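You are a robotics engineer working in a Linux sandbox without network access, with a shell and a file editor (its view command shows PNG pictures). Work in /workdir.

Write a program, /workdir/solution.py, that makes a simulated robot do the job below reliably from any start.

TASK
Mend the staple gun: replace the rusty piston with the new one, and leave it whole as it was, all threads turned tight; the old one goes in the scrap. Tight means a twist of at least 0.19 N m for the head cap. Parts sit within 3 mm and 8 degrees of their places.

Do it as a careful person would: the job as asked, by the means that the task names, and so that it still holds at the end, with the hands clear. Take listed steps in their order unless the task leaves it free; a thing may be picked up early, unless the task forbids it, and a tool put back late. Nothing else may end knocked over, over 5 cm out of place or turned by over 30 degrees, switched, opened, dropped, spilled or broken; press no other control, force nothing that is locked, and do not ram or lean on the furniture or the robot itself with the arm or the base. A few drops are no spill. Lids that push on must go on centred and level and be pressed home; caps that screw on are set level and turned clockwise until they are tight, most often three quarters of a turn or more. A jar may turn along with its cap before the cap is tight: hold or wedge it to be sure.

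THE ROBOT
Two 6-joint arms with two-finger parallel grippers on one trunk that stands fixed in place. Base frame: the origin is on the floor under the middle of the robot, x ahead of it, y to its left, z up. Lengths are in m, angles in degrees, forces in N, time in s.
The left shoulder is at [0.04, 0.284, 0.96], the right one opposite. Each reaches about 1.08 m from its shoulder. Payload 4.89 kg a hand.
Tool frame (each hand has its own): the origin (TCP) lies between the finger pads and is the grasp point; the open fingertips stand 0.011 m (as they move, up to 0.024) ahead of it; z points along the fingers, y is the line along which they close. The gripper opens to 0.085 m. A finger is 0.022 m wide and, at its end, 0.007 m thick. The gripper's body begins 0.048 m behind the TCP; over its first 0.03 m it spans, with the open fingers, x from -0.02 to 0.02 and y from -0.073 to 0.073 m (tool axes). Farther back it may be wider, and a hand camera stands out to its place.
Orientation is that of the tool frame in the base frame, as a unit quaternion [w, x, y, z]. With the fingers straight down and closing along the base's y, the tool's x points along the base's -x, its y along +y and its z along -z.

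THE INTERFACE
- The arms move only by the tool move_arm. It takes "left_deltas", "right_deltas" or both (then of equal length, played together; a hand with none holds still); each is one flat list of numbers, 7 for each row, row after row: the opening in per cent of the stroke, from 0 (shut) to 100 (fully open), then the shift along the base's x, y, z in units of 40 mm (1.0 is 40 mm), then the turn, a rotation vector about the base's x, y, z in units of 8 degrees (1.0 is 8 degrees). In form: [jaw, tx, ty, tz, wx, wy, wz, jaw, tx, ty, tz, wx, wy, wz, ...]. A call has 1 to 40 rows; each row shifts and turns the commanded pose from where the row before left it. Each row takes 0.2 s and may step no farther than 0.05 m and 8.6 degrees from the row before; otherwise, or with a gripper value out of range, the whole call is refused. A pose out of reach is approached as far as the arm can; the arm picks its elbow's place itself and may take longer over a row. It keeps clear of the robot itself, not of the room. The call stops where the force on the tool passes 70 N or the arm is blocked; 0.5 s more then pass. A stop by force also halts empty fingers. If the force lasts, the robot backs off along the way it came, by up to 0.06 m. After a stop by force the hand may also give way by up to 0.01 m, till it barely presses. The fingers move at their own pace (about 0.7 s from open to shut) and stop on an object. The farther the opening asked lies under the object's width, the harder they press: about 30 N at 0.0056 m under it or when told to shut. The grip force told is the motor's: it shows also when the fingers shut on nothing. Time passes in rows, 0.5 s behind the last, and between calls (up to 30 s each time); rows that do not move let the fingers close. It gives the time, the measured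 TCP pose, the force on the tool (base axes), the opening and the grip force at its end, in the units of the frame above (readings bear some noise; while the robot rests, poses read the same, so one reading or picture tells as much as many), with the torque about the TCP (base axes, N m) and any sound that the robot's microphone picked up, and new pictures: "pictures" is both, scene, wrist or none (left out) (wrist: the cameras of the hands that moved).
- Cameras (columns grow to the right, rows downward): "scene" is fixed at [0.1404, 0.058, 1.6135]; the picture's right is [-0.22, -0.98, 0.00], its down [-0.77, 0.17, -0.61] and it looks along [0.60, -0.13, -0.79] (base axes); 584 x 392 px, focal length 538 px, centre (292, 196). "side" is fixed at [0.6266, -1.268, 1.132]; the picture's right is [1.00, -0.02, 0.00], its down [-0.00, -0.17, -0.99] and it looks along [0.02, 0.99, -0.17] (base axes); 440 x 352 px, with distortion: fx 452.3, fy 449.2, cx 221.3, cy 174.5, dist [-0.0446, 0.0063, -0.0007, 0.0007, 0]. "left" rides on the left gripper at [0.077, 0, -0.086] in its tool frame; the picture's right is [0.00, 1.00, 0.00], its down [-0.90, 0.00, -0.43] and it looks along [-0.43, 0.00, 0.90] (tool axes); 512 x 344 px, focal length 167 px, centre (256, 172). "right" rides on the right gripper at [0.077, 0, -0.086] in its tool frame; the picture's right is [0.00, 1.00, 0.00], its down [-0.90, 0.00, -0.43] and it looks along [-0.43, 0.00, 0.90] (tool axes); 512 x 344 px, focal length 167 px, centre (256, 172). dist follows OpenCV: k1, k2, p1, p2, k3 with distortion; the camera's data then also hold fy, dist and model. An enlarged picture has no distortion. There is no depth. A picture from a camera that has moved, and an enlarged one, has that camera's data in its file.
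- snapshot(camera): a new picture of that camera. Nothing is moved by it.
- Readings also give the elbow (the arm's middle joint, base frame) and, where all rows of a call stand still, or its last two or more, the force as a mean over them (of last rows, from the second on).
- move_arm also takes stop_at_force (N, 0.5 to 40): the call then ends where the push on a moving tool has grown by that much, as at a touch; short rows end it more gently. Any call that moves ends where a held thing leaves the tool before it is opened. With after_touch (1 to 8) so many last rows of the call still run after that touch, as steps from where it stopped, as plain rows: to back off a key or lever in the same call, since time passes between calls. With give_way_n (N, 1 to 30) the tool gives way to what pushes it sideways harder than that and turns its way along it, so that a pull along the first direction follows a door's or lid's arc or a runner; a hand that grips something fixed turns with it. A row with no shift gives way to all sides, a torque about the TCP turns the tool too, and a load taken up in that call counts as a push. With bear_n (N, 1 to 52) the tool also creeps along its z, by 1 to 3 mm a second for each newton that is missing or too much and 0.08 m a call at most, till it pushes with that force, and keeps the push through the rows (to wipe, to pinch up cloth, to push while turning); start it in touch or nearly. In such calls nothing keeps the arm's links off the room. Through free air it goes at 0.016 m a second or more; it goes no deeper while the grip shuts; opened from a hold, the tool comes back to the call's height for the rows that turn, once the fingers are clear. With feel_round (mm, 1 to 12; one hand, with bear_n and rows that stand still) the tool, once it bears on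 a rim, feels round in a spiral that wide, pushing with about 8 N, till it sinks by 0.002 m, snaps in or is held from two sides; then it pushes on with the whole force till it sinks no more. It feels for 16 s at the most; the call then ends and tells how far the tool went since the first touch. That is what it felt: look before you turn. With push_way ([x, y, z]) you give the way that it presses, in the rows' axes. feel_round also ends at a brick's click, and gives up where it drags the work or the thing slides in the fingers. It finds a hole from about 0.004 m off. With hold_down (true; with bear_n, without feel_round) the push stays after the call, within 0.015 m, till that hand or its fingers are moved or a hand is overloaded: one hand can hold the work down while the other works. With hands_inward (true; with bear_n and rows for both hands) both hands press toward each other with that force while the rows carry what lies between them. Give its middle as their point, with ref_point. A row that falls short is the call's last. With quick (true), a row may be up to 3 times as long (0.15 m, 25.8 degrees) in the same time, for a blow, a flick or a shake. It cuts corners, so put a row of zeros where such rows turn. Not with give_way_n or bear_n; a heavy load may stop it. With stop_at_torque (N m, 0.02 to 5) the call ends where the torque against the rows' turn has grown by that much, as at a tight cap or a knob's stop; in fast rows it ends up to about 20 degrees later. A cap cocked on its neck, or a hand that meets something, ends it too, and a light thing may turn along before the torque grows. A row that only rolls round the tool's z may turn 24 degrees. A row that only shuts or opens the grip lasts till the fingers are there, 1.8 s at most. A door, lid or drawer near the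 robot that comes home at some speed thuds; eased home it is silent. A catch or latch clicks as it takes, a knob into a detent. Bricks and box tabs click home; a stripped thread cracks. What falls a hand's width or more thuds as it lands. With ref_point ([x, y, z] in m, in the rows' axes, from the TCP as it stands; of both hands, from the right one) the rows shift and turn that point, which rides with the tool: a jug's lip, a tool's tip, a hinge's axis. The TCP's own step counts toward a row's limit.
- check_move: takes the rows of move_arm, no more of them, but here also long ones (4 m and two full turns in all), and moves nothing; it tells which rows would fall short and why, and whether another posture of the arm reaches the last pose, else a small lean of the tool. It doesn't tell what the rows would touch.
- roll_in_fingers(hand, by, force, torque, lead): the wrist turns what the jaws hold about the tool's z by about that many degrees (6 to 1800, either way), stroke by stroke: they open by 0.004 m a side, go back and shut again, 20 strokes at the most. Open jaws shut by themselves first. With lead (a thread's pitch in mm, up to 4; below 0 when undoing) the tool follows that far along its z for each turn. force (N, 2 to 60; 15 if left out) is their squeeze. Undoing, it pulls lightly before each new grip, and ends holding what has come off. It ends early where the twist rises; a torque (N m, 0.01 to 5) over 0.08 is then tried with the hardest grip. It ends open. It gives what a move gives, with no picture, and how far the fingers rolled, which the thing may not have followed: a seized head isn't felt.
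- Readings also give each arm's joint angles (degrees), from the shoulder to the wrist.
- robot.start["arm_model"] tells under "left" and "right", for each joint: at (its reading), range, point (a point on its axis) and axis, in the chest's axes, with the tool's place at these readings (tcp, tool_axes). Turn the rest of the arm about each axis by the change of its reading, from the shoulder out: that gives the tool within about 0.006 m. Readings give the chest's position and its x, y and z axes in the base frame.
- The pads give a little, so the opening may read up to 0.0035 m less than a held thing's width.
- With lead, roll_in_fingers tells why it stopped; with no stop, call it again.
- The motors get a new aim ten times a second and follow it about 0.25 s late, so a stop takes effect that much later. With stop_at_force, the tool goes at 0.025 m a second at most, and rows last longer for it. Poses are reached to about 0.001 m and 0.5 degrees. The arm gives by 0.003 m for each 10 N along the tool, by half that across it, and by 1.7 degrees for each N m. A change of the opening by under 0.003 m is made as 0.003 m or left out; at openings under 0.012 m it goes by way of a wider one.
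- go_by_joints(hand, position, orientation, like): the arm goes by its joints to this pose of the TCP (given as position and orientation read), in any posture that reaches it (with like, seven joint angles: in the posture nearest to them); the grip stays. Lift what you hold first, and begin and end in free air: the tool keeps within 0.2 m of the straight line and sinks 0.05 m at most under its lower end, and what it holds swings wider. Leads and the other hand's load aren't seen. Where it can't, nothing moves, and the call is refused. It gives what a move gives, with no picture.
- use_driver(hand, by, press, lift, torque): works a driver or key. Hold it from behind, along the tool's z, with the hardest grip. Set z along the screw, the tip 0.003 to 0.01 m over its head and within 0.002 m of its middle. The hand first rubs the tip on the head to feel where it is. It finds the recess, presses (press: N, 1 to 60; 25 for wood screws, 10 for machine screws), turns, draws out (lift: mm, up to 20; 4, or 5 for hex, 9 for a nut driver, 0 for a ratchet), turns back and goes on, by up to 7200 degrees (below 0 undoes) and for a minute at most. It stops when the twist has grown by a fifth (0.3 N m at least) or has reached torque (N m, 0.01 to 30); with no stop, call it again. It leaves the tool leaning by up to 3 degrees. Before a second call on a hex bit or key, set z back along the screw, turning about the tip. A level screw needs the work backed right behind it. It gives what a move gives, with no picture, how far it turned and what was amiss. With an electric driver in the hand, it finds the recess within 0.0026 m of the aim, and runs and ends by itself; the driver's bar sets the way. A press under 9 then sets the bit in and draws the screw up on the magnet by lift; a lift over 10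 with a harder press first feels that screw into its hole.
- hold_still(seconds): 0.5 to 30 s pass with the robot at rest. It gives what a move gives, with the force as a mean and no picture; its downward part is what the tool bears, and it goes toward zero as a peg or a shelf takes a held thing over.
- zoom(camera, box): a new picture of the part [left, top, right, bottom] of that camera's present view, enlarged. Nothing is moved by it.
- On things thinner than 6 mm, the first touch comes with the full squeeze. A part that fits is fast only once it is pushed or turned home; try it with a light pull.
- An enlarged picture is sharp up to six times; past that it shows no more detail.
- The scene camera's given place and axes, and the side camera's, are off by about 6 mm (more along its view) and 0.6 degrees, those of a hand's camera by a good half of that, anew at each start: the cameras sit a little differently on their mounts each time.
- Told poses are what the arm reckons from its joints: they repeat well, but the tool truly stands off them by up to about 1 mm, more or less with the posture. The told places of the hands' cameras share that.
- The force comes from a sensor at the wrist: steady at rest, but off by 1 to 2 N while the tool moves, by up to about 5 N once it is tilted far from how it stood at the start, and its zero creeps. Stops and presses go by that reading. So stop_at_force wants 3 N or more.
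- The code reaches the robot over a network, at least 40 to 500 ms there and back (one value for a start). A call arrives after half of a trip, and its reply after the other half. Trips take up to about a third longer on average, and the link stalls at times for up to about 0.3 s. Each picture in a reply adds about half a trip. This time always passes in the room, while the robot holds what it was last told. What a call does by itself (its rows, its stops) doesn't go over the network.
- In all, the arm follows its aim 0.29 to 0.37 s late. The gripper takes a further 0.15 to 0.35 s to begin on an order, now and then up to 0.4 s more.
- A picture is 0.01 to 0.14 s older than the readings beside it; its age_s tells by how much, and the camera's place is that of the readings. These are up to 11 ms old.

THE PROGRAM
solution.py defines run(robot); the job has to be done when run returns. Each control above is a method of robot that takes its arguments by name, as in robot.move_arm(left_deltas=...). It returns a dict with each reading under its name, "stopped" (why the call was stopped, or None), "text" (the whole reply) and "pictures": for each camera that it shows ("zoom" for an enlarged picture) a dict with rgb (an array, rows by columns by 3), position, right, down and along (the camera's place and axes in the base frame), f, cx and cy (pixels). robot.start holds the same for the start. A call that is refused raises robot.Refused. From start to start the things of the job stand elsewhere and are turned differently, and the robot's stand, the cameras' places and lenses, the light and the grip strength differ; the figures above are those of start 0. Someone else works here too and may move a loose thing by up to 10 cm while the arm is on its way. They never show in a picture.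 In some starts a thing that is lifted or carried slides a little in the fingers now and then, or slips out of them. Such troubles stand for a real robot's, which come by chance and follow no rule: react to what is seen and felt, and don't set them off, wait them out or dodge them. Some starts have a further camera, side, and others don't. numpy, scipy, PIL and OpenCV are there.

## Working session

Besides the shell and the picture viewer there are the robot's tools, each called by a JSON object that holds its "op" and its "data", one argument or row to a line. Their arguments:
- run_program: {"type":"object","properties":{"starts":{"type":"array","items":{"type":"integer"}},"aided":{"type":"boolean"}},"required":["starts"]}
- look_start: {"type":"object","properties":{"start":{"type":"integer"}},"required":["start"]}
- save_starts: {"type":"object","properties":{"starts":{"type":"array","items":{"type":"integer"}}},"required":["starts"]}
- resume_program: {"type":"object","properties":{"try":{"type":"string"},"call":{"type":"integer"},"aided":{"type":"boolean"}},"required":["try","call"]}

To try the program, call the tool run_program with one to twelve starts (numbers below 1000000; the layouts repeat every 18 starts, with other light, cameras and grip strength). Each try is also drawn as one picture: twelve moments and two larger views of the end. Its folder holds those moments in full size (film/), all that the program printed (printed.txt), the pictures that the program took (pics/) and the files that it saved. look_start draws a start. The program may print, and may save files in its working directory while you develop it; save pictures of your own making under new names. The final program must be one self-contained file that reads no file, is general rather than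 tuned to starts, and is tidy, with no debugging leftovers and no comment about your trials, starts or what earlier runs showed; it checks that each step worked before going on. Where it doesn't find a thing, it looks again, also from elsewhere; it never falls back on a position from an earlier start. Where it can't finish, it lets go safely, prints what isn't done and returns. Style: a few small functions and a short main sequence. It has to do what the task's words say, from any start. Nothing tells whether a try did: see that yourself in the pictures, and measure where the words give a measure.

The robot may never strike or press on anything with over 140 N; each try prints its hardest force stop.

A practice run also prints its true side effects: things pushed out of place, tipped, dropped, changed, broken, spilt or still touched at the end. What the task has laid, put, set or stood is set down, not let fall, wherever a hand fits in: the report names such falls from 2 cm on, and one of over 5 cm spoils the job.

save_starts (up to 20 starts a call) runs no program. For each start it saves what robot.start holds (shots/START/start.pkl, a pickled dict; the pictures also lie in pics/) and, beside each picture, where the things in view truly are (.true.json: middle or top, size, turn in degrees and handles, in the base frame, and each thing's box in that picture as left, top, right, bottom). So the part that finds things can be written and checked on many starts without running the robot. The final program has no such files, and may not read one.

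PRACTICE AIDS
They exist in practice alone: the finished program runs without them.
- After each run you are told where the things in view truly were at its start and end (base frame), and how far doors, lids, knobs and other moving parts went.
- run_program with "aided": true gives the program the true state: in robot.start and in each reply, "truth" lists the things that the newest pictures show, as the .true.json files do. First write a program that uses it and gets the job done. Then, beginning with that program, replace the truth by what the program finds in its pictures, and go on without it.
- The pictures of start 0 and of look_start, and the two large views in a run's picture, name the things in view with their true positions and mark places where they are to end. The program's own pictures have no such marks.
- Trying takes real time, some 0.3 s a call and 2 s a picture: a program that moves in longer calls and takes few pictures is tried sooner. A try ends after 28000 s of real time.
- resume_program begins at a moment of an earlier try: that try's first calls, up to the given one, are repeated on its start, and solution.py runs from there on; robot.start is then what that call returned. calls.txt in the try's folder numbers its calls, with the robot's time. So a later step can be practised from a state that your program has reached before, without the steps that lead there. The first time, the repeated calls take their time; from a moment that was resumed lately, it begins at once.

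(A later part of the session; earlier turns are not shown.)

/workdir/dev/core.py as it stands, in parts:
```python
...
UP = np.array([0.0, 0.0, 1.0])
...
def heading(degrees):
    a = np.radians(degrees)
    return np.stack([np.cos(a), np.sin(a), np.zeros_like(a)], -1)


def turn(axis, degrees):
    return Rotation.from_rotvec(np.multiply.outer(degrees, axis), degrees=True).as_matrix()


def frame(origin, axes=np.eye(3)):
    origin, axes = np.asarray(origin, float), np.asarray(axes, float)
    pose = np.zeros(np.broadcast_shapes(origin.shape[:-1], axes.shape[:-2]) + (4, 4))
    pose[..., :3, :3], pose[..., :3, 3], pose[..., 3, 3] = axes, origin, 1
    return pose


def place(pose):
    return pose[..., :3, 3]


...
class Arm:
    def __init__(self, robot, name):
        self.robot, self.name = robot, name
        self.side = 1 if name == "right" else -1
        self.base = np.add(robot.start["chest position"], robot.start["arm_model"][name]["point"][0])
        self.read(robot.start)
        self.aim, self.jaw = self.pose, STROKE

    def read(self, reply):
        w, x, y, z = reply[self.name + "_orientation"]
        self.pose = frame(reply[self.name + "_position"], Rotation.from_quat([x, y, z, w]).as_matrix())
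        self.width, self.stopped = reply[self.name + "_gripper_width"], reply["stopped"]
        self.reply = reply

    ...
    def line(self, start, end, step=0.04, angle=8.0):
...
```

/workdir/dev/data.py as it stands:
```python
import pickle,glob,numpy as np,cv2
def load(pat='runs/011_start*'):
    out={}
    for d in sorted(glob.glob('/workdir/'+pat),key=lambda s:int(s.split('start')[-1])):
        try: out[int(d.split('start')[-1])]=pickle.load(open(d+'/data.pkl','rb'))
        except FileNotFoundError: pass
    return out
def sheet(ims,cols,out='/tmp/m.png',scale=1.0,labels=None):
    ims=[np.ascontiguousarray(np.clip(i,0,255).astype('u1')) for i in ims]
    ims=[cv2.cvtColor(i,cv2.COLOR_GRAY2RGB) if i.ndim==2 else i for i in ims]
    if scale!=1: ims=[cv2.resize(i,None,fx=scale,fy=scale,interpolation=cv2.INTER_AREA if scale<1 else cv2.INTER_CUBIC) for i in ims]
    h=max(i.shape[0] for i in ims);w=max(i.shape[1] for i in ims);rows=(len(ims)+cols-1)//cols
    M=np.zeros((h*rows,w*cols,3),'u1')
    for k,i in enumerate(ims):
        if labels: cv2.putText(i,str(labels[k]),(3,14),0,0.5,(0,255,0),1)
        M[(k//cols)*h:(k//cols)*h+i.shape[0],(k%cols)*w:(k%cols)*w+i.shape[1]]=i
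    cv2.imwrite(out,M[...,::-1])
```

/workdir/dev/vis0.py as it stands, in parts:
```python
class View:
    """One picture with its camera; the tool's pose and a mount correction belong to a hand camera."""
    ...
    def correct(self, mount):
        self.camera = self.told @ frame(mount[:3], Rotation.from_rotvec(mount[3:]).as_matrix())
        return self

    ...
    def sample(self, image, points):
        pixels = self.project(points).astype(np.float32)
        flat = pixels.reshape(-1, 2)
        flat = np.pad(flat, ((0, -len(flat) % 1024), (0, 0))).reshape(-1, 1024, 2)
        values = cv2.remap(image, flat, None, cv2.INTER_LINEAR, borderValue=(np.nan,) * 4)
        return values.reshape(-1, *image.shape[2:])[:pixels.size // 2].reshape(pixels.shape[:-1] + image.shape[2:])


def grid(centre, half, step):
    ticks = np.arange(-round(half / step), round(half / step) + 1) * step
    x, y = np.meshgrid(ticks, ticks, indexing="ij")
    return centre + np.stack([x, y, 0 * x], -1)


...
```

View /tmp/m.png

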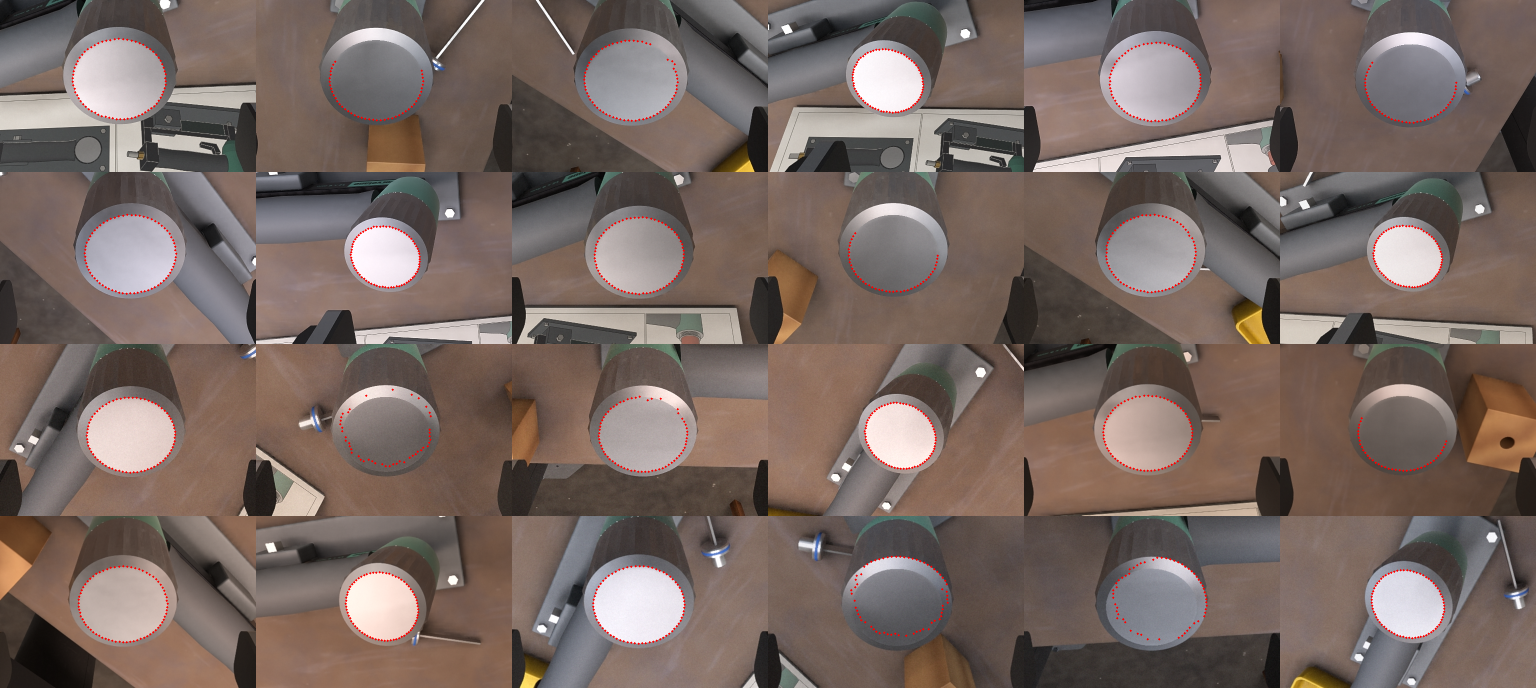

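```bash
cd /workdir; cat > /tmp/t.py <<'E'
import sys;sys.path.insert(0,'/workdir/dev')
from data import *
exec(open('/workdir/dev/core.py').read());exec(open('/workdir/dev/vis0.py').read())
np.set_printoptions(suppress=True,precision=2,linewidth=200)
A=load();ims=[];lab=[]
for s,(D,T) in A.items():
    cap=np.array(T['head cap']['centre'])*[1,1,0]+[0,0,0.74]
    row=[]
    for d in D:
        if d[0] in('survey','survey2','new piston'):
            v=View(d[2]);c=v.sample(v.rgb,grid(cap,0.2,0.004)).reshape(-1,3);m=np.nanmedian(c,0);row.append(m.round().astype(int).tolist())
    print(s,row[2:4],row[-1])
    if s in (2,7,9,13):
        for d in D:
            if d[0] in('survey',): ims.append(d[2]['rgb']);lab.append(s)
sheet(ims,3,labels=lab)
E
python3 /tmp/t.py
```

```text
0 [[144, 124, 112], [113, 96, 87]] [115, 99, 91]
1 [[127, 107, 101], [127, 107, 101]] [117, 99, 93]
2 [[146, 128, 117], [121, 104, 95]] [107, 92, 84]
4 [[158, 132, 118], [125, 105, 93]] [99, 89, 80]
5 [[153, 127, 109], [126, 102, 87]] [127, 101, 87]
6 [[163, 132, 114], [145, 115, 99]] [127, 101, 88]
7 [[135, 104, 86], [121, 92, 76]] [107, 81, 67]
8 [[140, 113, 98], [114, 91, 79]] [102, 83, 72]
9 [[158, 134, 115], [138, 115, 99]] [135, 109, 94]
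13 [[135, 118, 110], [120, 103, 96]] [90, 79, 73]
15 [[162, 134, 117], [125, 102, 89]] [123, 100, 87]
17 [[164, 142, 122], [152, 129, 110]] [135, 114, 98]
```

View /tmp/m.png

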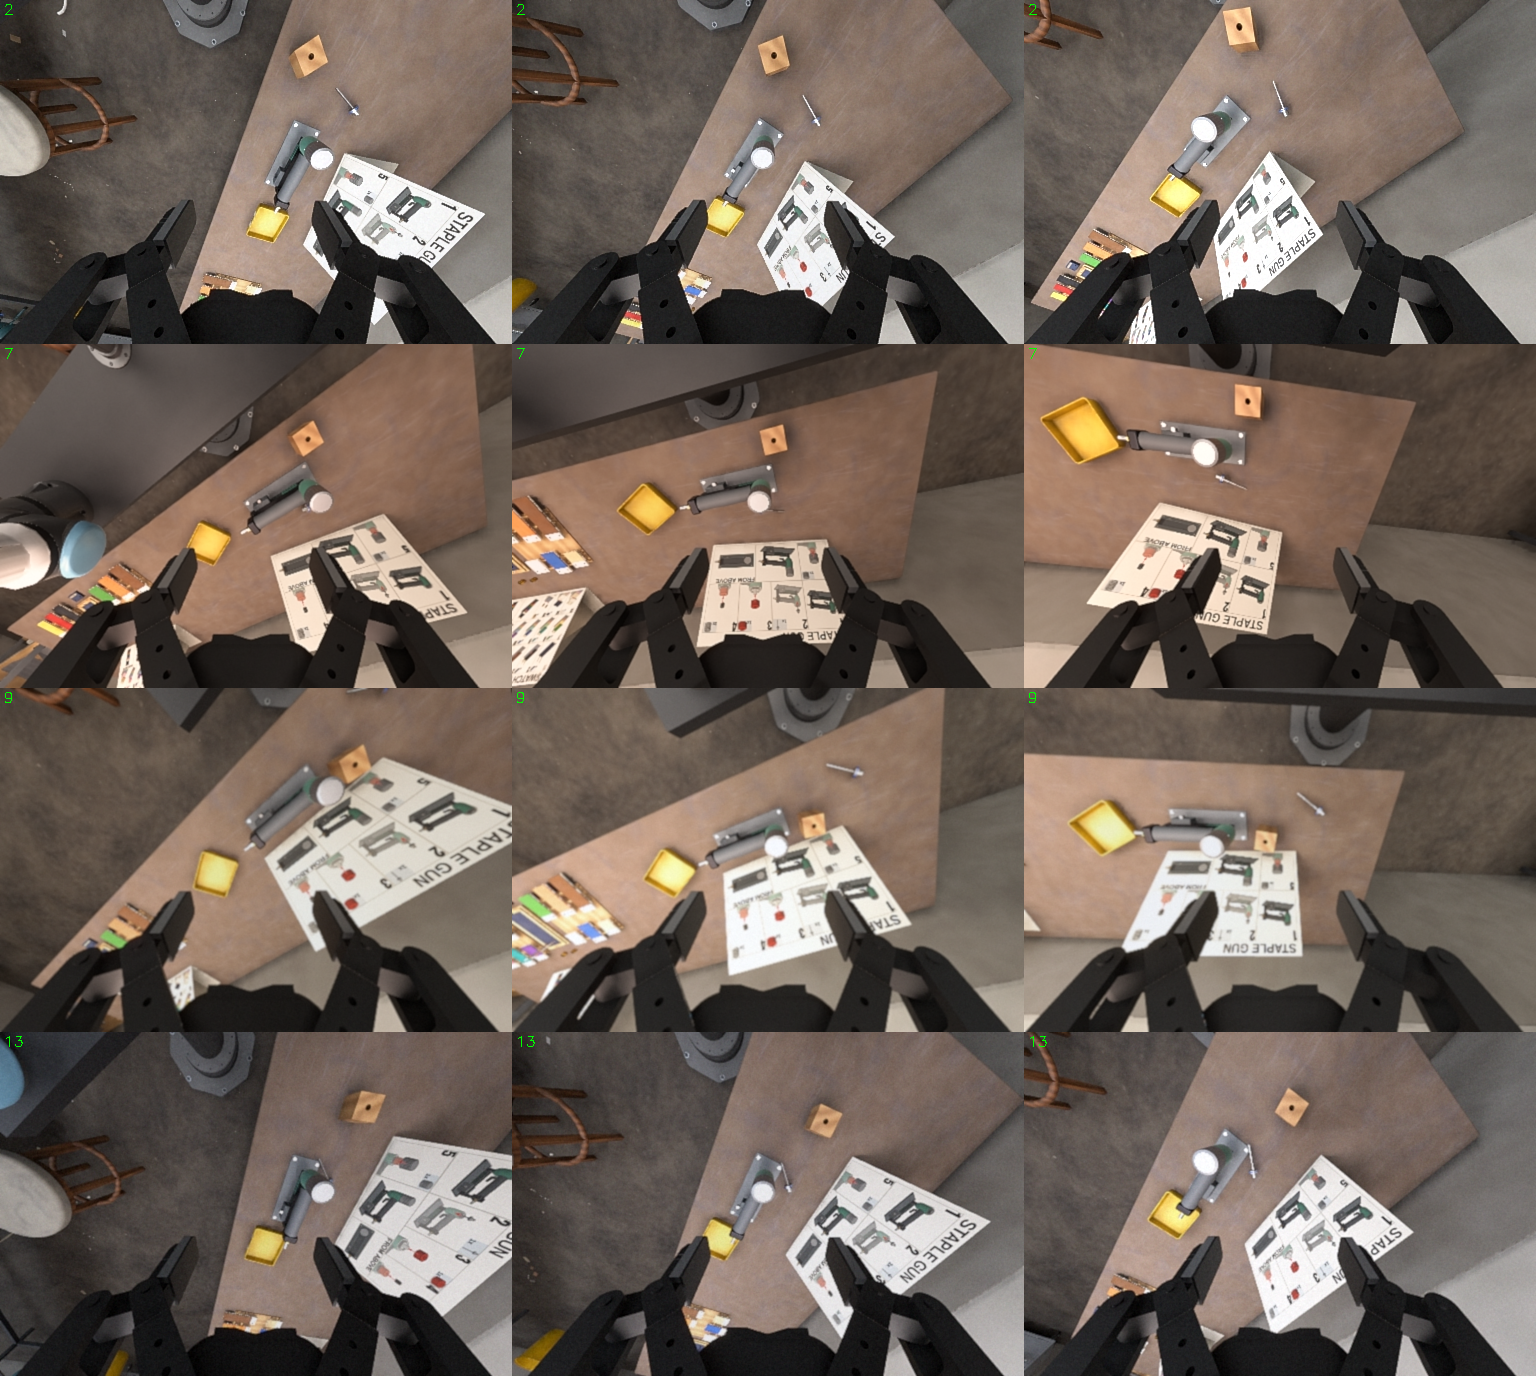

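```bash
cd /workdir; cat > /tmp/t.py <<'E'
import sys,json;sys.path.insert(0,'/workdir/dev')
from data import *
exec(open('/workdir/dev/core.py').read());exec(open('/workdir/dev/vis0.py').read())
np.set_printoptions(suppress=True,precision=2,linewidth=200)
A=load();ims=[];lab=[]
def ortho(v,G,z,x0=-0.06,x1=0.26,y0=-0.07,y1=0.07,vertical=False):
    x,y=np.meshgrid(np.arange(x0,x1,0.0004),np.arange(y1,y0,-0.0004))
    P=np.stack([x,y,0*x+z],-1) if not vertical else np.stack([x,0*x+z,y],-1)
    o=np.nan_to_num(v.sample(v.rgb,P@G[:3,:3].T+place(G)))
    o=np.ascontiguousarray((255*(o/255)**0.7).astype('u1'))
    for k in np.arange(x0,x1,0.02): cv2.line(o,(round((k-x0)/0.0004),0),(round((k-x0)/0.0004),999),(255,0,0) if abs(k)<1e-6 else (0,200,200),1)
    for k in np.arange(-0.2,0.3,0.02): cv2.line(o,(0,round((y1-k)/0.0004)),(999,round((y1-k)/0.0004)),(255,0,0) if abs(k)<1e-6 else (0,200,200),1)
    return o
D,T=A[7];G=frame([0.408,0.19,0.74],turn(UP,-90.));m=np.r_[np.array([1.66,-3.9,-4.16])/1000,np.radians([-0.38,0.15,0.07])]
v=[View(d[2]).correct(m) for d in D if d[0]=='survey2']
ims+=[ortho(v[0],G,0.008),ortho(v[2],G,0.008),ortho(v[1],G,0.008),ortho(v[1],G,0.115)]
c=json.load(open('runs/002_start0/pics/009_zoom.json'));c['rgb']=cv2.imread('runs/002_start0/pics/009_zoom.png')[...,::-1]
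G=frame([0.649,-0.001,0.74],turn(UP,-45.))
ims.append(ortho(View(c),G,0,y0=-0.02,y1=0.2,vertical=True))
c=json.load(open('runs/002_start0/pics/007_zoom.json'));c['rgb']=cv2.imread('runs/002_start0/pics/007_zoom.png')[...,::-1]
ims.append(ortho(View(c),G,0,y0=-0.02,y1=0.2,vertical=True))
sheet(ims[:4],2,'/tmp/a.png');sheet(ims[4:],2,'/tmp/b.png');cv2.imwrite('/tmp/m.png',np.vstack([cv2.imread('/tmp/a.png'),cv2.imread('/tmp/b.png')]))
E
python3 /tmp/t.py
```

```text
(no output)
```

View /tmp/m.png

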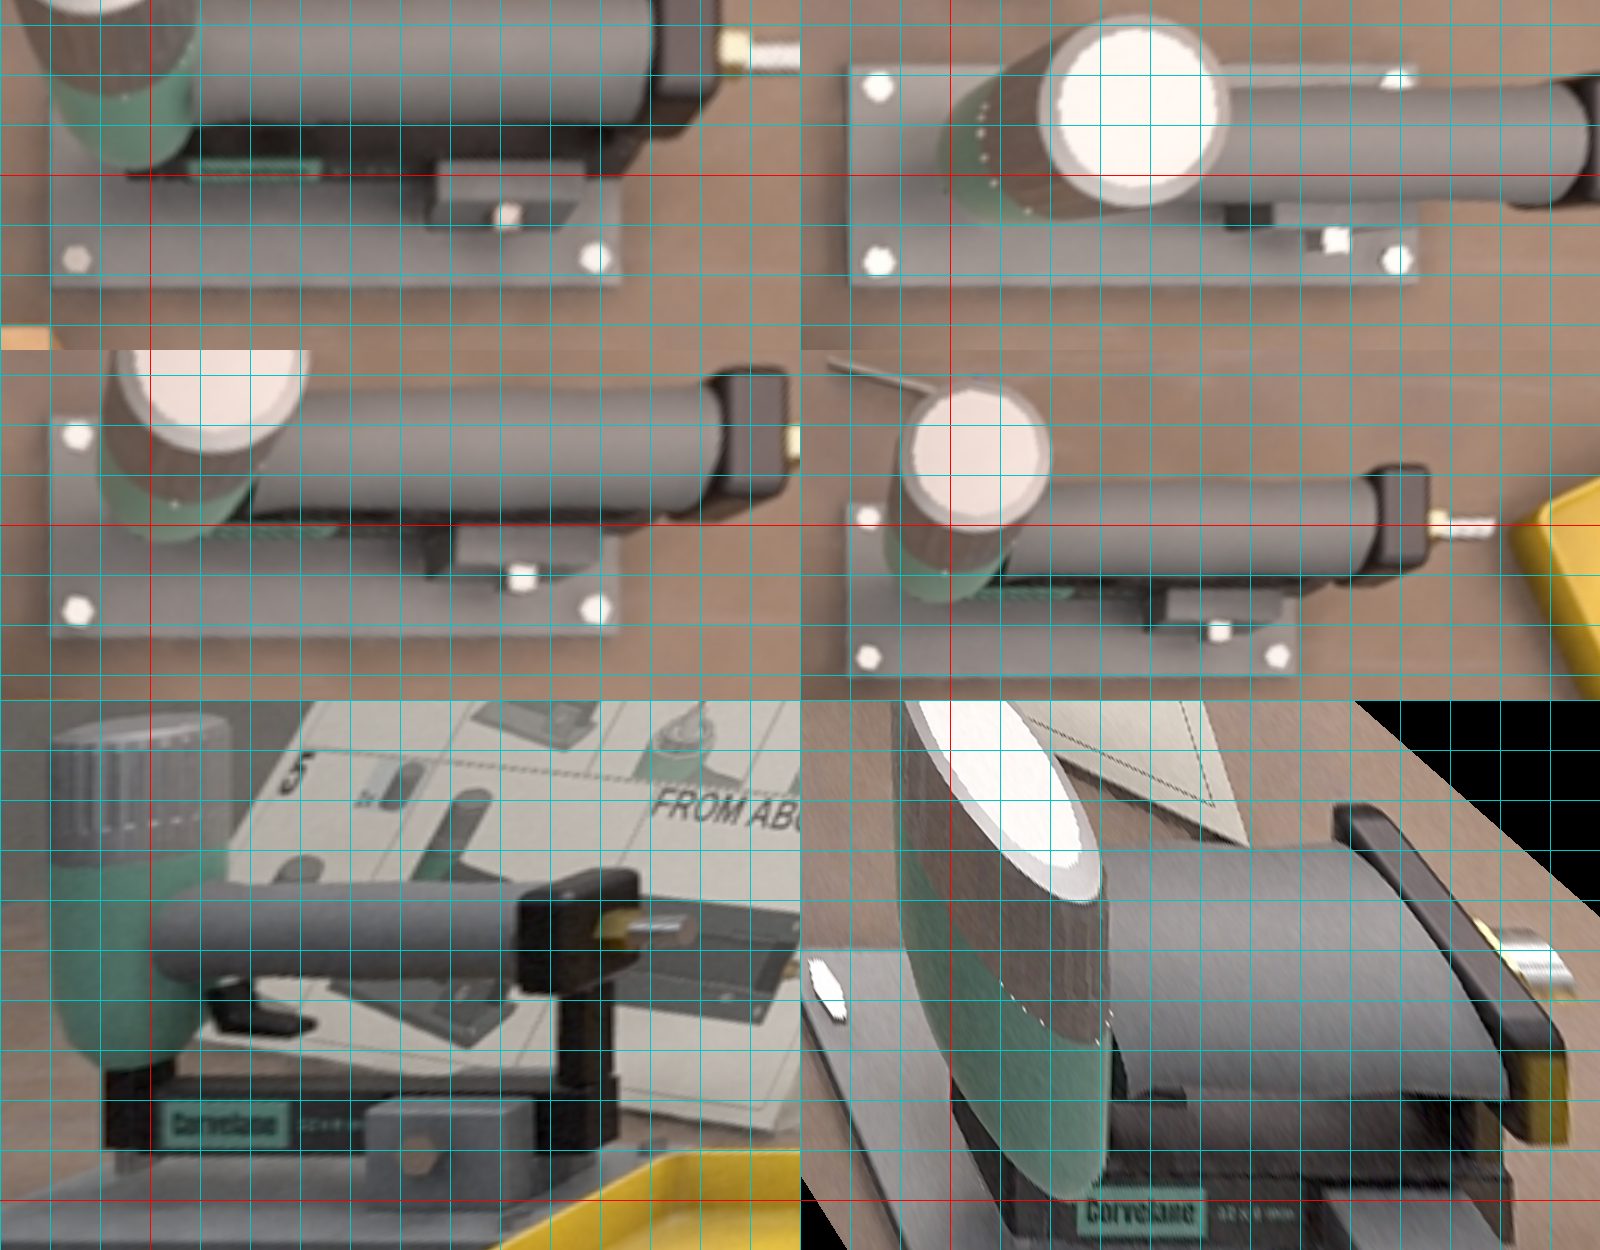

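```bash
cd /workdir; cat > /tmp/t.py <<'E'
import sys,json;sys.path.insert(0,'/workdir/dev')
from data import *
exec(open('/workdir/dev/core.py').read());exec(open('/workdir/dev/vis0.py').read())
np.set_printoptions(suppress=True,precision=2,linewidth=200)
A=load();S={}
def feat(rgb):
    L=np.log(cv2.GaussianBlur(rgb,(0,0),0.8)+8);return np.stack([L[...,0]-L[...,1],L[...,1]-L[...,2],L[...,1]],-1)
def add(n,v,F,P):
    x=v.sample(F,np.array(P,float)).reshape(-1,3);S.setdefault(n,[]).append(x[np.isfinite(x[:,0])])
def pts(t,z,P): 
    c=np.array(t.get('centre',t.get('top')));c[2]=z;return np.array(P)@turn(UP,t['yaw']).T+c
for s,(D,T) in A.items():
    cap=np.array(T['head cap']['centre'])*[1,1,0]+[0,0,0.74]
    v=[View(d[2]) for d in D if d[0]=='new piston'][0];ref=np.median(feat(v.rgb).reshape(-1,3),0)
    print(s,ref,end='; ')
    for d in D:
        if d[0] in('survey2','new piston','piston holder'):
            v=View(d[2]);F=feat(v.rgb)-ref
            near=np.hypot(F[...,0],F[...,1])<0.04;F[...,2]-=np.median(F[...,2][near])
            g=T['head cap']
            if d[0]=='survey2':
                add('plate',v,F,pts(g,0.748,[[x,-0.034,0] for x in np.arange(0,0.08,0.01)]))
                add('handle',v,F,pts(g,0.865,[[x,0,0] for x in np.arange(0.07,0.15,0.01)]))
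                add('captop',v,F,pts(g,0.932,grid(0,0.008,0.004).reshape(-1,3)))
                add('table',v,F,pts(g,0.74,[[x,y,0] for x in np.arange(-0.3,-0.2,0.01) for y in np.arange(-0.05,0.2,0.01)]))
                add('floor',v,F,pts(g,0.74,[[x,y,0] for x in np.arange(-0.1,0.2,0.01) for y in np.arange(-0.32,-0.27,0.01)]))
                add('yellow',v,F,pts(T['scrap'],0.744,grid(0,0.03,0.01).reshape(-1,3)))
                add('leaf',v,F,pts(T['leaflet'],0.74,[[x,-0.0965+0.45*t,0.89*t] for x in np.arange(-0.18,0.18,0.01) for t in (0.01,0.05,0.1)]))
                add('wood',v,F,pts(T['piston holder'],0.818,[[x,y,0] for x in (-0.018,0.018) for y in np.arange(-0.018,0.02,0.006)]))
                add('green',v,F,np.zeros((1,3)));m=(F[...,0]<-0.33)&(F[...,1]>-0.2);S['green'].append(F[m])
            if d[0]=='piston holder':
                add('woodnear',v,F,pts(T['piston holder'],0.818,[[x,y,0] for x in (-0.018,0.018) for y in np.arange(-0.018,0.02,0.006)]))
            if d[0]=='new piston':
                m=F[...,1]<-0.35;S.setdefault('blue',[]).append(F[m]);S.setdefault('tablenear',[]).append(F[::9,::9].reshape(-1,3))
print()
for n,x in S.items():
    x=np.concatenate(x);print(n.ljust(9),np.percentile(x,[5,25,50,75,95],axis=0).T.round(2).tolist())
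for f,boxes in (('runs/005_start0/pics/044_zoom.png',[(225,160,240,180),(250,100,300,110),(315,160,335,180)]),('runs/005_start0/pics/060_zoom.png',[(225,130,235,150),(265,175,290,190),(260,130,290,150)]),('runs/006_start0/pics/071_zoom.png',[(260,220,285,240),(260,115,270,145)])):
    F=feat(cv2.imread(f)[...,::-1].astype('f4'));v=[View(d[2]) for d in A[0][0] if d[0]=='new piston'][0];F[...,:2]-=np.median(feat(v.rgb).reshape(-1,3),0)[:2]
    F[...,2]-=np.median(F[...,2][np.hypot(F[...,0],F[...,1])<0.04])
    print(f,[np.median(F[b[1]:b[3],b[0]:b[2]].reshape(-1,3),0) for b in boxes])
E
python3 /tmp/t.py
```

```text
0 [0.16 0.09 4.67]; 1 [0.17 0.06 4.67]; 2 [0.15 0.09 4.57]; 4 [0.17 0.09 4.59]; 5 [0.22 0.15 4.58]; 6 [0.22 0.12 4.69]; 7 [0.25 0.17 4.48]; 8 [0.22 0.12 4.51]; 9 [0.2  0.15 4.7 ]; 13 [0.14 0.04 4.45]; 15 [0.2  0.13 4.65]; 17 [0.16 0.15 4.8 ]; 
plate     [[-0.18, -0.17, -0.17, -0.17, -0.16], [-0.15, -0.14, -0.13, -0.12, -0.1], [0.04, 0.12, 0.18, 0.22, 0.27]]
handle    [[-0.16, -0.15, -0.15, -0.15, -0.14], [-0.14, -0.13, -0.12, -0.11, -0.1], [0.19, 0.24, 0.26, 0.28, 0.3]]
captop    [[-0.22, -0.16, -0.14, -0.14, -0.13], [-0.15, -0.13, -0.11, -0.1, -0.07], [0.53, 0.64, 0.79, 0.85, 0.9]]
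table     [[-0.01, -0.0, 0.01, 0.02, 0.09], [-0.03, 0.0, 0.02, 0.03, 0.22], [-0.19, -0.07, -0.02, 0.01, 0.16]]
floor     [[-0.15, -0.07, -0.06, -0.05, -0.04], [-0.12, -0.03, -0.01, 0.0, 0.02], [-0.48, -0.38, -0.31, -0.25, -0.18]]
yellow    [[-0.16, -0.1, -0.03, -0.0, 0.03], [0.26, 0.51, 0.6, 0.66, 0.74], [0.61, 0.68, 0.72, 0.75, 0.78]]
leaf      [[-0.21, -0.16, -0.13, -0.12, -0.11], [-0.1, -0.07, -0.05, -0.04, -0.02], [-0.5, 0.07, 0.58, 0.67, 0.77]]
wood      [[0.07, 0.09, 0.11, 0.13, 0.15], [0.19, 0.23, 0.25, 0.28, 0.3], [0.21, 0.28, 0.35, 0.4, 0.45]]
green     [[-0.53, -0.49, -0.45, -0.39, -0.34], [-0.06, -0.03, -0.0, 0.02, 0.05], [-0.58, -0.26, -0.1, 0.01, 0.11]]
woodnear  [[0.07, 0.09, 0.1, 0.12, 0.15], [0.18, 0.2, 0.23, 0.24, 0.26], [0.24, 0.33, 0.4, 0.47, 0.57]]
blue      [[-0.7, -0.62, -0.52, -0.4, -0.28], [-0.65, -0.61, -0.57, -0.48, -0.38], [-0.37, -0.1, 0.05, 0.16, 0.32]]
tablenear [[-0.17, -0.01, 0.0, 0.01, 0.03], [-0.12, -0.03, -0.0, 0.02, 0.05], [-0.35, -0.07, 0.01, 0.08, 0.33]]
runs/005_start0/pics/044_zoom.png [array([ 0.51,  0.06, -0.11], dtype=float32), array([ 0.74,  0.14, -0.63], dtype=float32), array([ 0.56,  0.08, -0.24], dtype=float32)]
runs/005_start0/pics/060_zoom.png [array([ 0.46,  0.47, -0.77], dtype=float32), array([ 0.45,  0.48, -0.76], dtype=float32), array([ 0.49,  0.43, -1.74], dtype=float32)]
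runs/006_start0/pics/071_zoom.png [array([0.44, 0.48, 0.5 ], dtype=float32), array([0.33, 0.25, 0.15], dtype=float32)]
```

```bash
cd /workdir; cat > /tmp/t.py <<'E'
import sys,json;sys.path.insert(0,'/workdir/dev')
from data import *
exec(open('/workdir/dev/core.py').read());exec(open('/workdir/dev/vis0.py').read())
A=load();ims=[]
M={0:([4.43,1.63,2.71],[0.02,-0.29,0.1]),9:([2.06,-0.66,2.37],[0.24,-0.11,0.26]),17:([-2.38,-0.25,3.83],[-0.37,0.07,-0.07]),7:([1.66,-3.9,-4.16],[-0.38,0.15,0.07])}
def ortho(v,G,z,x0=-0.06,x1=0.06,y0=-0.02,y1=0.02,r=0.00015,g=0.005):
    x,y=np.meshgrid(np.arange(x0,x1,r),np.arange(y1,y0,-r))
    P=np.stack([x,y,0*x+z],-1)
    o=np.ascontiguousarray(np.nan_to_num(v.sample(v.rgb,P@G[:3,:3].T+place(G))).astype('u1'))
    for k in np.arange(x0,x1,g): cv2.line(o,(round((k-x0)/r),0),(round((k-x0)/r),40 if abs(k)>1e-6 else 999),(255,0,0) if abs(k)<1e-6 else (0,200,200),1)
    for k in np.arange(-0.02,0.03,g): cv2.line(o,(0,round((y1-k)/r)),(999 if abs(k)<1e-6 else 40,round((y1-k)/r)),(255,0,0) if abs(k)<1e-6 else (0,200,200),1)
    return o
for s,m in M.items():
    D,T=A[s];m=np.r_[np.array(m[0])/1000,np.radians(m[1])];t=T['new piston']
    v=[View(d[2]).correct(m) for d in D if d[0]=='new piston'][0]
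    ims.append(ortho(v,frame(t['centre'],turn(UP,t['yaw']+90.)),0.004))
    t=T['piston holder'];v=[View(d[2]).correct(m) for d in D if d[0]=='piston holder'][0]
    ims.append(ortho(v,frame(t['centre'],turn(UP,t['yaw'])),0.039))
sheet(ims,2)
E
python3 /tmp/t.py
```

```text
(no output)
```

View /tmp/m.png

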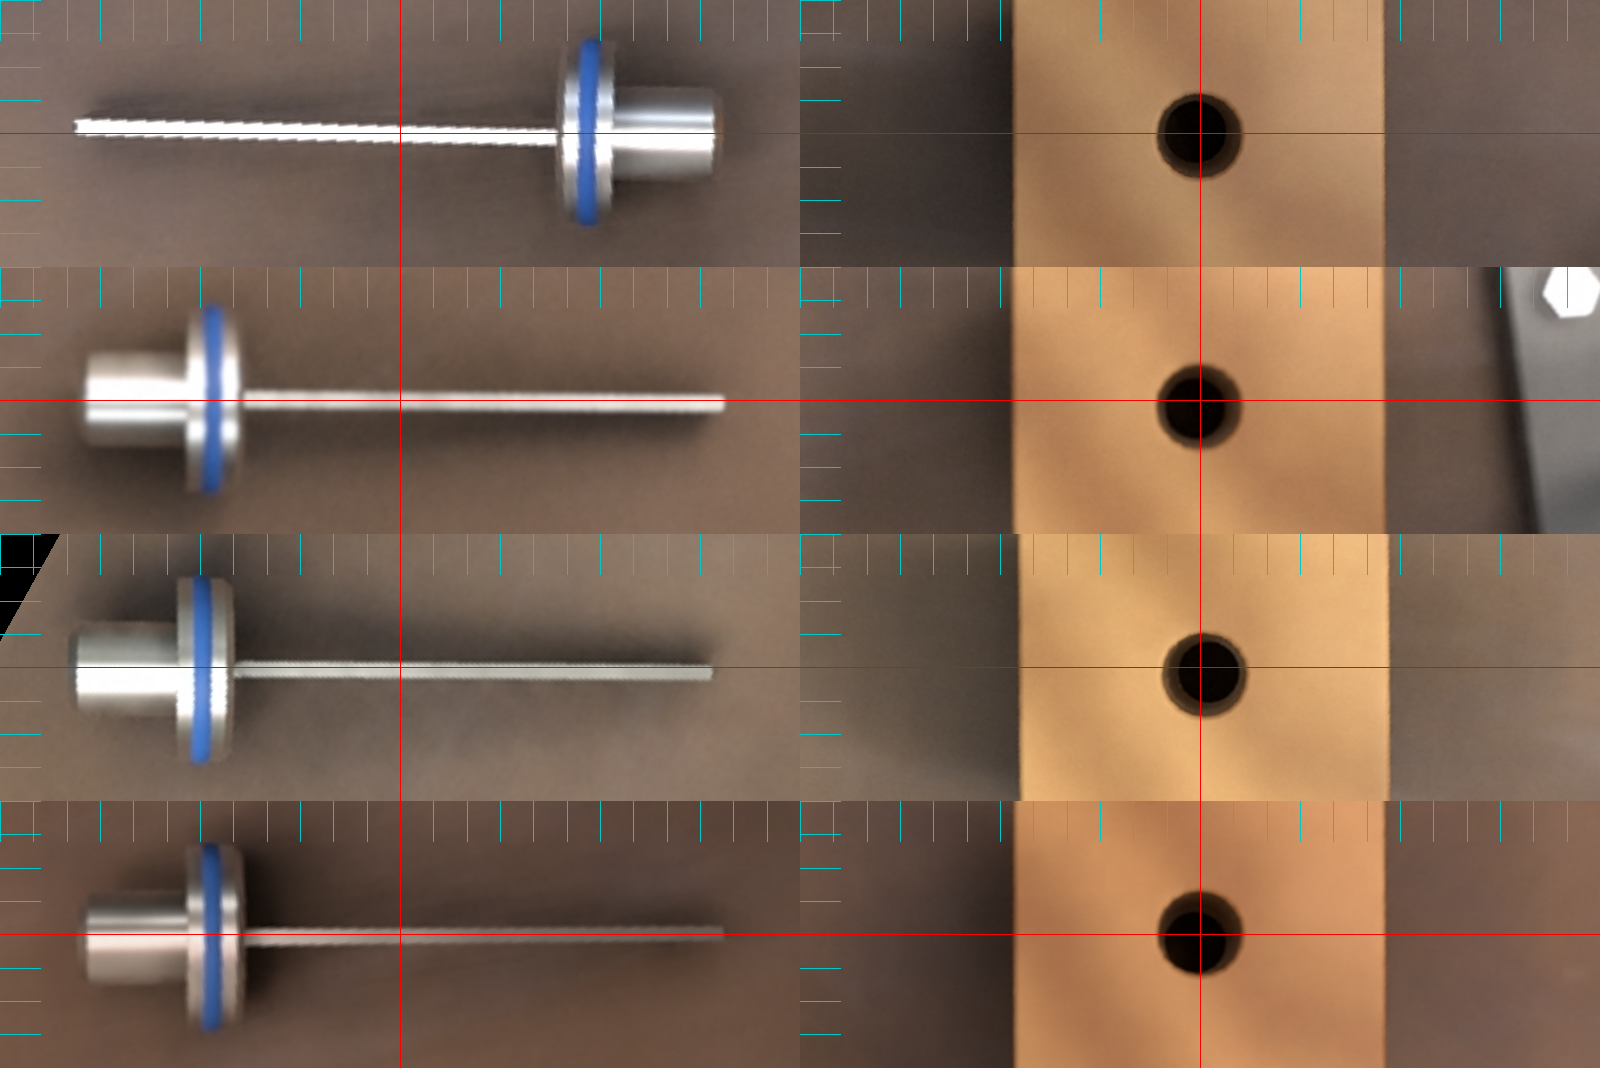

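```bash
cd /workdir; cat > dev/vis.py <<'E'

# ---------------------------------------------------------------- seeing

# Log red/green and log green/blue against the table's, their spread, and the range of log brightness.
COLOURS = {
    "table": (0.0, 0.0, 0.05, -0.3, 0.35),
    "grey": (-0.17, -0.13, 0.07, -0.7, 9.0),
    "paper": (-0.13, -0.055, 0.07, 0.3, 9.0),
    "yellow": (-0.03, 0.7, 0.25, -0.2, 9.0),
    "wood": (0.11, 0.24, 0.09, 0.0, 9.0),
    "green": (-0.5, 0.0, 0.16, -1.0, 9.0),
    "blue": (-0.6, -0.62, 0.3, -1.2, 9.0),
    "red": (0.65, 0.1, 0.2, -1.2, 9.0),
    "rust": (0.45, 0.45, 0.17, -1.6, 0.6),
    "dark": (0.0, 0.0, 9.0, -9.0, -0.6),
}


class View:
    """A picture, its camera, and maps of how well each pixel fits a colour or an edge."""

    def __init__(self, picture, mount=np.zeros(6), tint=(0.19, 0.11)):
        self.rgb = picture["rgb"].astype(np.float32)
        self.focal, self.centre = picture["f"], np.array([picture["cx"], picture["cy"]])
        self.told = frame(picture["position"], np.stack([picture[k] for k in ("right", "down", "along")], 1))
        self.log = np.log(cv2.GaussianBlur(self.rgb, (0, 0), 0.8) + 8)
        self.adjust(mount, tint)

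    def adjust(self, mount, tint):
        self.camera = self.told @ mounting(mount)
        self.chroma = self.log[..., :2] - self.log[..., 1:] - np.float32(tint)
        on_table = self.log[..., 1][np.linalg.norm(self.chroma, axis=2) < 0.04]
        self.light = self.log[..., 1] - np.float32(np.median(on_table) if on_table.size > 2000 else 4.7)
        self.maps = {}

    def map(self, kind):
        if kind not in self.maps:
            if kind == "edge":
                slope = np.hypot(*(ndimage.gaussian_filter(self.log, (1.5, 1.5, 0), order) for order in ((1, 0, 0), (0, 1, 0))))
                slope = slope.mean(2)
                self.maps[kind] = slope / (slope + 0.02)
            elif kind == "ridge":
                self.maps[kind] = np.tanh(3 * (self.light - cv2.GaussianBlur(self.light, (0, 0), 6)))
            else:
                *chroma, spread, low, high = COLOURS[kind]
                miss = np.linalg.norm(self.chroma - np.float32(chroma), axis=2) / spread
                outside = np.maximum(np.maximum(low - self.light, self.light - high), 0) / 0.12
                self.maps[kind] = np.exp(-(miss ** 2 + outside ** 2) / 2)
        return self.maps[kind]

    def project(self, points):
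        local = (points - place(self.camera)) @ self.camera[:3, :3]
        return self.centre - 0.5 + self.focal * local[..., :2] / np.maximum(local[..., 2:], 1e-3)

    def sample(self, image, points):
        """The image's values where the points appear; zero outside the picture."""
        pixels = self.project(points).reshape(-1, 2).astype(np.float32)
        padded = np.pad(pixels, ((0, -len(pixels) % 2048), (0, 0))).reshape(-1, 2048, 2)
        values = cv2.remap(image, padded, None, cv2.INTER_LINEAR).reshape(-1, *image.shape[2:])
        return values[:len(pixels)].reshape(points.shape[:-1] + image.shape[2:])


def mounting(mount):
    return frame(mount[:3], Rotation.from_rotvec(mount[3:]).as_matrix())


def lattice(*ticks):
    return np.stack(np.meshgrid(*ticks, indexing="ij"), -1).reshape(-1, len(ticks)).astype(float)


def square(half, step):
    ticks = np.arange(-round(half / step), round(half / step) + 1) * step
    return lattice(ticks, ticks, 0)


def circle(radius, z, count=12):
    return radius * heading(np.arange(count) * 360 / count) + z * UP


def outline(half_x, half_y, z, middle=0.0, count=7):
    along = np.linspace(-0.85, 0.85, count)
    return np.r_[lattice(along, [-1, 1], 0), lattice([-1, 1], along, 0)] * [half_x, half_y, 0] + [middle, 0, z]


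def arc(radius, x, count=9):
    """The upper half of a ring round a lying piston's axis."""
    angles = np.radians(np.linspace(-75, 75, count))
    return np.c_[np.full(count, x), radius * np.sin(angles), radius * np.cos(angles)]


def carry(poses, points):
    return points @ np.swapaxes(poses[..., :3, :3], -1, -2) + place(poses)[..., None, :]


def match(views, shape, poses):
    """How well a shape, a list of (map, weight, points), fits the views at each of the poses."""
    total = 0.0
    for kind, weight, points in shape:
        points = carry(poses, points)
        total = total + weight * np.mean([view.sample(view.map(kind), points).mean(-1) for view in views], 0)
    return total


def climb(score, start, steps, halvings=5):
    """Pattern search for the highest score near the start."""
    best, steps = np.array(start, float), np.array(steps, float)
    moves = lattice(*[(0, -1, 1, -2, 2) if step else (0,) for step in steps])
    for _ in range(halvings + 25):
        tries = best + moves * steps
        scores = score(tries)
        best = tries[scores.argmax()]
        if np.abs(moves[scores.argmax()]).max() < 2:
            steps, halvings = steps / 2, halvings - 1
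            if halvings == 0:
                break
    return best, scores.max()


def standing(values):
    """Poses from rows of x, y, z and heading."""
    return frame(values[..., :3], turn(UP, values[..., 3]))


def candidates(views, shape, centre, half, step, headings=(0.0,), rise=0.0):
    """Poses of the shape round the centre, best first, with their scores. Its first part sifts the places."""
    spots = centre + square(half, step)
    spots = spots[np.argsort(-match(views, shape[:1], frame(spots)))[:600]]
    tries = np.c_[np.repeat(spots, len(headings), 0), np.tile(headings, len(spots))]
    scores = match(views, shape, standing(tries))
    swing = (headings[1] - headings[0]) / 2 if len(headings) > 1 else 0
    found = []
    while len(found) < 4 and len(tries):
        best, score = climb(lambda v: match(views, shape, standing(v)), tries[scores.argmax()], [step / 2, step / 2, rise, swing])
        found.append((standing(best), score))
        others = np.linalg.norm(tries[:, :2] - tries[scores.argmax(), :2], axis=1) > 4 * step
        tries, scores = tries[others], scores[others]
    return sorted(found, key=lambda pair: -pair[1])


def sheet_points(across, up):
    """Points of the leaflet's leaning face; its origin lies on the table under the face's middle."""
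    return lattice(across, up) @ np.array([[1, 0, 0], [0, 0.452, 0.892]]) - [0, 0.067, 0]


GUN = [("green", 0.6, np.r_[circle(0.018, 0.08, 6), circle(0.018, 0.11, 6)]),
       ("green", -0.6, circle(0.06, 0.1)),
       ("grey", 0.25, circle(0.015, 0.192, 6)),
       ("grey", 0.25, lattice(np.linspace(0.05, 0.15, 5), [-0.012, 0.012], 0.115)),
       ("grey", 0.3, outline(0.109, 0.039, 0.008, 0.0735)),
       ("grey", -0.3, outline(0.119, 0.049, 0.004, 0.0735))]
TRAY = [("yellow", 0.4, square(0.03, 0.03) + 0.01 * UP),
        ("yellow", 0.6, outline(0.071, 0.056, 0.028)),
        ("yellow", -0.8, outline(0.081, 0.066, 0.028))]
HOLDER = [("wood", 0.4, circle(0.016, 0.078, 8)),
          ("wood", 0.4, outline(0.025, 0.025, 0.078, count=4)),
          ("wood", -0.5, outline(0.032, 0.032, 0.078, count=4)),
          ("dark", 0.3, circle(0.002, 0.078, 4))]
HOLE = [("dark", 0.5, circle(0.005, 0.078, 24)),
        ("wood", 0.2, circle(0.008, 0.078, 24)),
        ("edge", 0.3, circle(0.0065, 0.078, 48))]
LEAFLET = [("paper", 0.3, sheet_points(np.linspace(-0.04, 0.04, 5), np.linspace(0.11, 0.19, 5))),
           ("paper", 0.4, sheet_points(np.linspace(-0.2, 0.2, 15), [0.007, 0.025])),
           ("paper", -0.4, sheet_points(np.linspace(-0.2, 0.2, 15), [-0.009])),
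           ("paper", 0.3, sheet_points([-0.203, 0.203], np.linspace(0.02, 0.28, 8))),
           ("paper", -0.3, sheet_points([-0.22, 0.22], np.linspace(0.02, 0.28, 8)))]
CAP_TOP = [("edge", 0.6, circle(0.020, 0.0, 60)), ("edge", 0.4, circle(0.0245, -0.003, 60))]
E
cat > /tmp/t.py <<'E'
import sys,json,time;sys.path.insert(0,'/workdir/dev')
from data import *
exec(open('/workdir/dev/core.py').read());exec(open('/workdir/dev/vis.py').read())
np.set_printoptions(suppress=True,precision=2,linewidth=200)
def yaw(p): return np.degrees(np.arctan2(p[1,0],p[0,0]))
def rep(n,c,t,sym,off=0):
    p,sc=c[0];tt=np.array(t.get('centre',t.get('top')))[:2]+off*heading(t['yaw']+90)[:2]
    far=[s for q,s in c if np.linalg.norm(place(q)[:2]-tt)>0.05]
    print('  %s %s y%.0f s%.2f/%.2f'%(n,((place(p)[:2]-tt)*1000).round(),(yaw(p)-t['yaw']+sym/2)%sym-sym/2,sc,max(far+[0])),end='')
for s in range(18):
    S=pickle.load(open(f'/workdir/shots/{s}/start.pkl','rb'))
    T={t['name']:t for f in glob.glob(f'/workdir/shots/{s}/pics/*.true.json') for t in json.load(open(f))['things']}
    V=[View(S['pictures'][n]) for n in ('scene','left','right')];t0=time.time()
    print(s,end='');rep('gun',candidates(V,GUN,np.array([0.6,-0.1,0.74]),0.7,0.01,np.arange(0,360,15.)),T['head cap'],360);print(' %.1fs'%(time.time()-t0))
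A=load()
for s,(D,T) in A.items():
    cap=np.array(T['head cap']['centre'])*[1,1,0]+[0,0,0.74]
    tint=np.median(View([d[2] for d in D if d[0]=='new piston'][0],tint=(0,0)).chroma.reshape(-1,2),0)
    V=[View(d[2],tint=tint) for d in D if d[0]=='survey'];t0=time.time();print(s,end='')
    rep('gun',candidates(V,GUN,cap,0.1,0.01,np.arange(0,360,15.)),T['head cap'],360)
    rep('tray',candidates(V,TRAY,cap,0.6,0.012,np.arange(0,180,15.)),T['scrap'],180)
    rep('holder',candidates(V,HOLDER,cap,0.45,0.006,np.arange(0,90,15.)),T['piston holder'],90)
    rep('leaf',candidates(V,LEAFLET,cap,0.6,0.02,np.arange(0,360,10.)),T['leaflet'],360,-0.0295);print(' %.1fs'%(time.time()-t0))
E
python3 /tmp/t.py
```

```text
0  gun [-5. -4.] y-1 s0.75/0.46 0.5s
1  gun [-1.  0.] y-0 s0.80/0.59 0.4s
2  gun [-4. -0.] y0 s0.91/0.44 0.4s
3  gun [-3. -2.] y1 s0.74/0.31 0.3s
4  gun [-4. -2.] y1 s0.84/0.43 0.3s
5  gun [-1.  3.] y0 s0.74/0.41 0.2s
6  gun [-0.  1.] y1 s0.88/0.48 0.2s
7  gun [-4.  0.] y-1 s0.60/0.25 0.3s
8  gun [-3. -6.] y0 s0.82/0.40 0.4s
9  gun [-3. -1.] y0 s0.72/0.47 0.3s
10  gun [ 0. -8.] y-1 s0.76/0.44 0.3s
11  gun [-5. -6.] y0 s0.78/0.34 0.3s
12  gun [ 1. -4.] y-4 s0.86/0.57 0.3s
13  gun [-1. -4.] y1 s0.76/0.59 0.3s
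14  gun [ 2. -3.] y7 s0.61/0.53 0.3s
15  gun [-3.  0.] y2 s0.72/0.42 0.3s
16  gun [-4.  6.] y0 s0.63/0.33 0.3s
17  gun [-6. -0.] y1 s0.63/0.44 0.3s
0  gun [-5. -7.] y1 s0.79/0.40  tray [-16.  13.] y1 s0.48/0.26  holder [-3. -3.] y0 s0.93/0.00  leaf [-3. -1.] y-0 s0.87/0.51 1.1s
1  gun [-5. -3.] y1 s0.78/0.44  tray [-21.   3.] y87 s0.59/0.34  holder [-1. -3.] y-3 s0.87/0.00  leaf [-1. -1.] y-0 s0.71/0.54 1.2s
2  gun [-3. -1.] y0 s0.78/0.44  tray [-6.  2.] y0 s0.48/0.31  holder [0. 1.] y-1 s0.88/0.00  leaf [-7. -0.] y-0 s0.67/0.41 1.3s
4  gun [-0. -5.] y1 s0.78/0.39  tray [ 1. -2.] y-0 s0.54/0.29  holder [ 3. -4.] y-5 s0.76/0.00  leaf [ 2. -2.] y0 s0.80/0.57 1.2s
5  gun [-7. -2.] y1 s0.81/0.56  tray [-3.  3.] y-1 s0.41/0.20  holder [-6.  1.] y0 s0.83/0.00  leaf [-10.   4.] y0 s0.52/0.38 1.2s
6  gun [ 1. -1.] y1 s0.74/0.00  tray [-25.  15.] y2 s0.38/0.25  holder [5. 1.] y6 s0.80/0.24  leaf [0. 0.] y-0 s0.67/0.54 1.0s
7  gun [-2. -3.] y1 s0.79/0.00  tray [ 1. -1.] y1 s0.72/0.35  holder [ 1. -3.] y-13 s0.71/0.00  leaf [-1. -4.] y1 s0.72/0.51 1.1s
8  gun [-3. -0.] y0 s0.82/0.40  tray [-2.  1.] y0 s0.53/0.26  holder [-1.  3.] y0 s0.91/0.00  leaf [2. 0.] y-0 s0.80/0.58 1.3s
9  gun [-4. -3.] y1 s0.77/0.58  tray [-7. 16.] y2 s0.30/0.26  holder [-2. -2.] y8 s0.44/0.00  leaf [-0. -5.] y-0 s0.54/0.32 1.1s
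13  gun [ 0. -3.] y1 s0.61/0.00  tray [ 1. -1.] y-0 s0.55/0.30  holder [5. 1.] y-2 s0.88/0.00  leaf [2. 1.] y-0 s0.80/0.57 1.2s
15  gun [-4.  1.] y1 s0.84/0.45  tray [0. 6.] y-1 s0.40/0.26  holder [-1.  3.] y-0 s0.89/0.00  leaf [-1.  2.] y-0 s0.56/0.42 1.2s
17  gun [-6.  3.] y0 s0.82/0.47  tray [-1. 22.] y3 s0.27/0.22  holder [-3.  4.] y-7 s0.60/0.00  leaf [-6.  3.] y0 s0.46/0.35 1.2s
```

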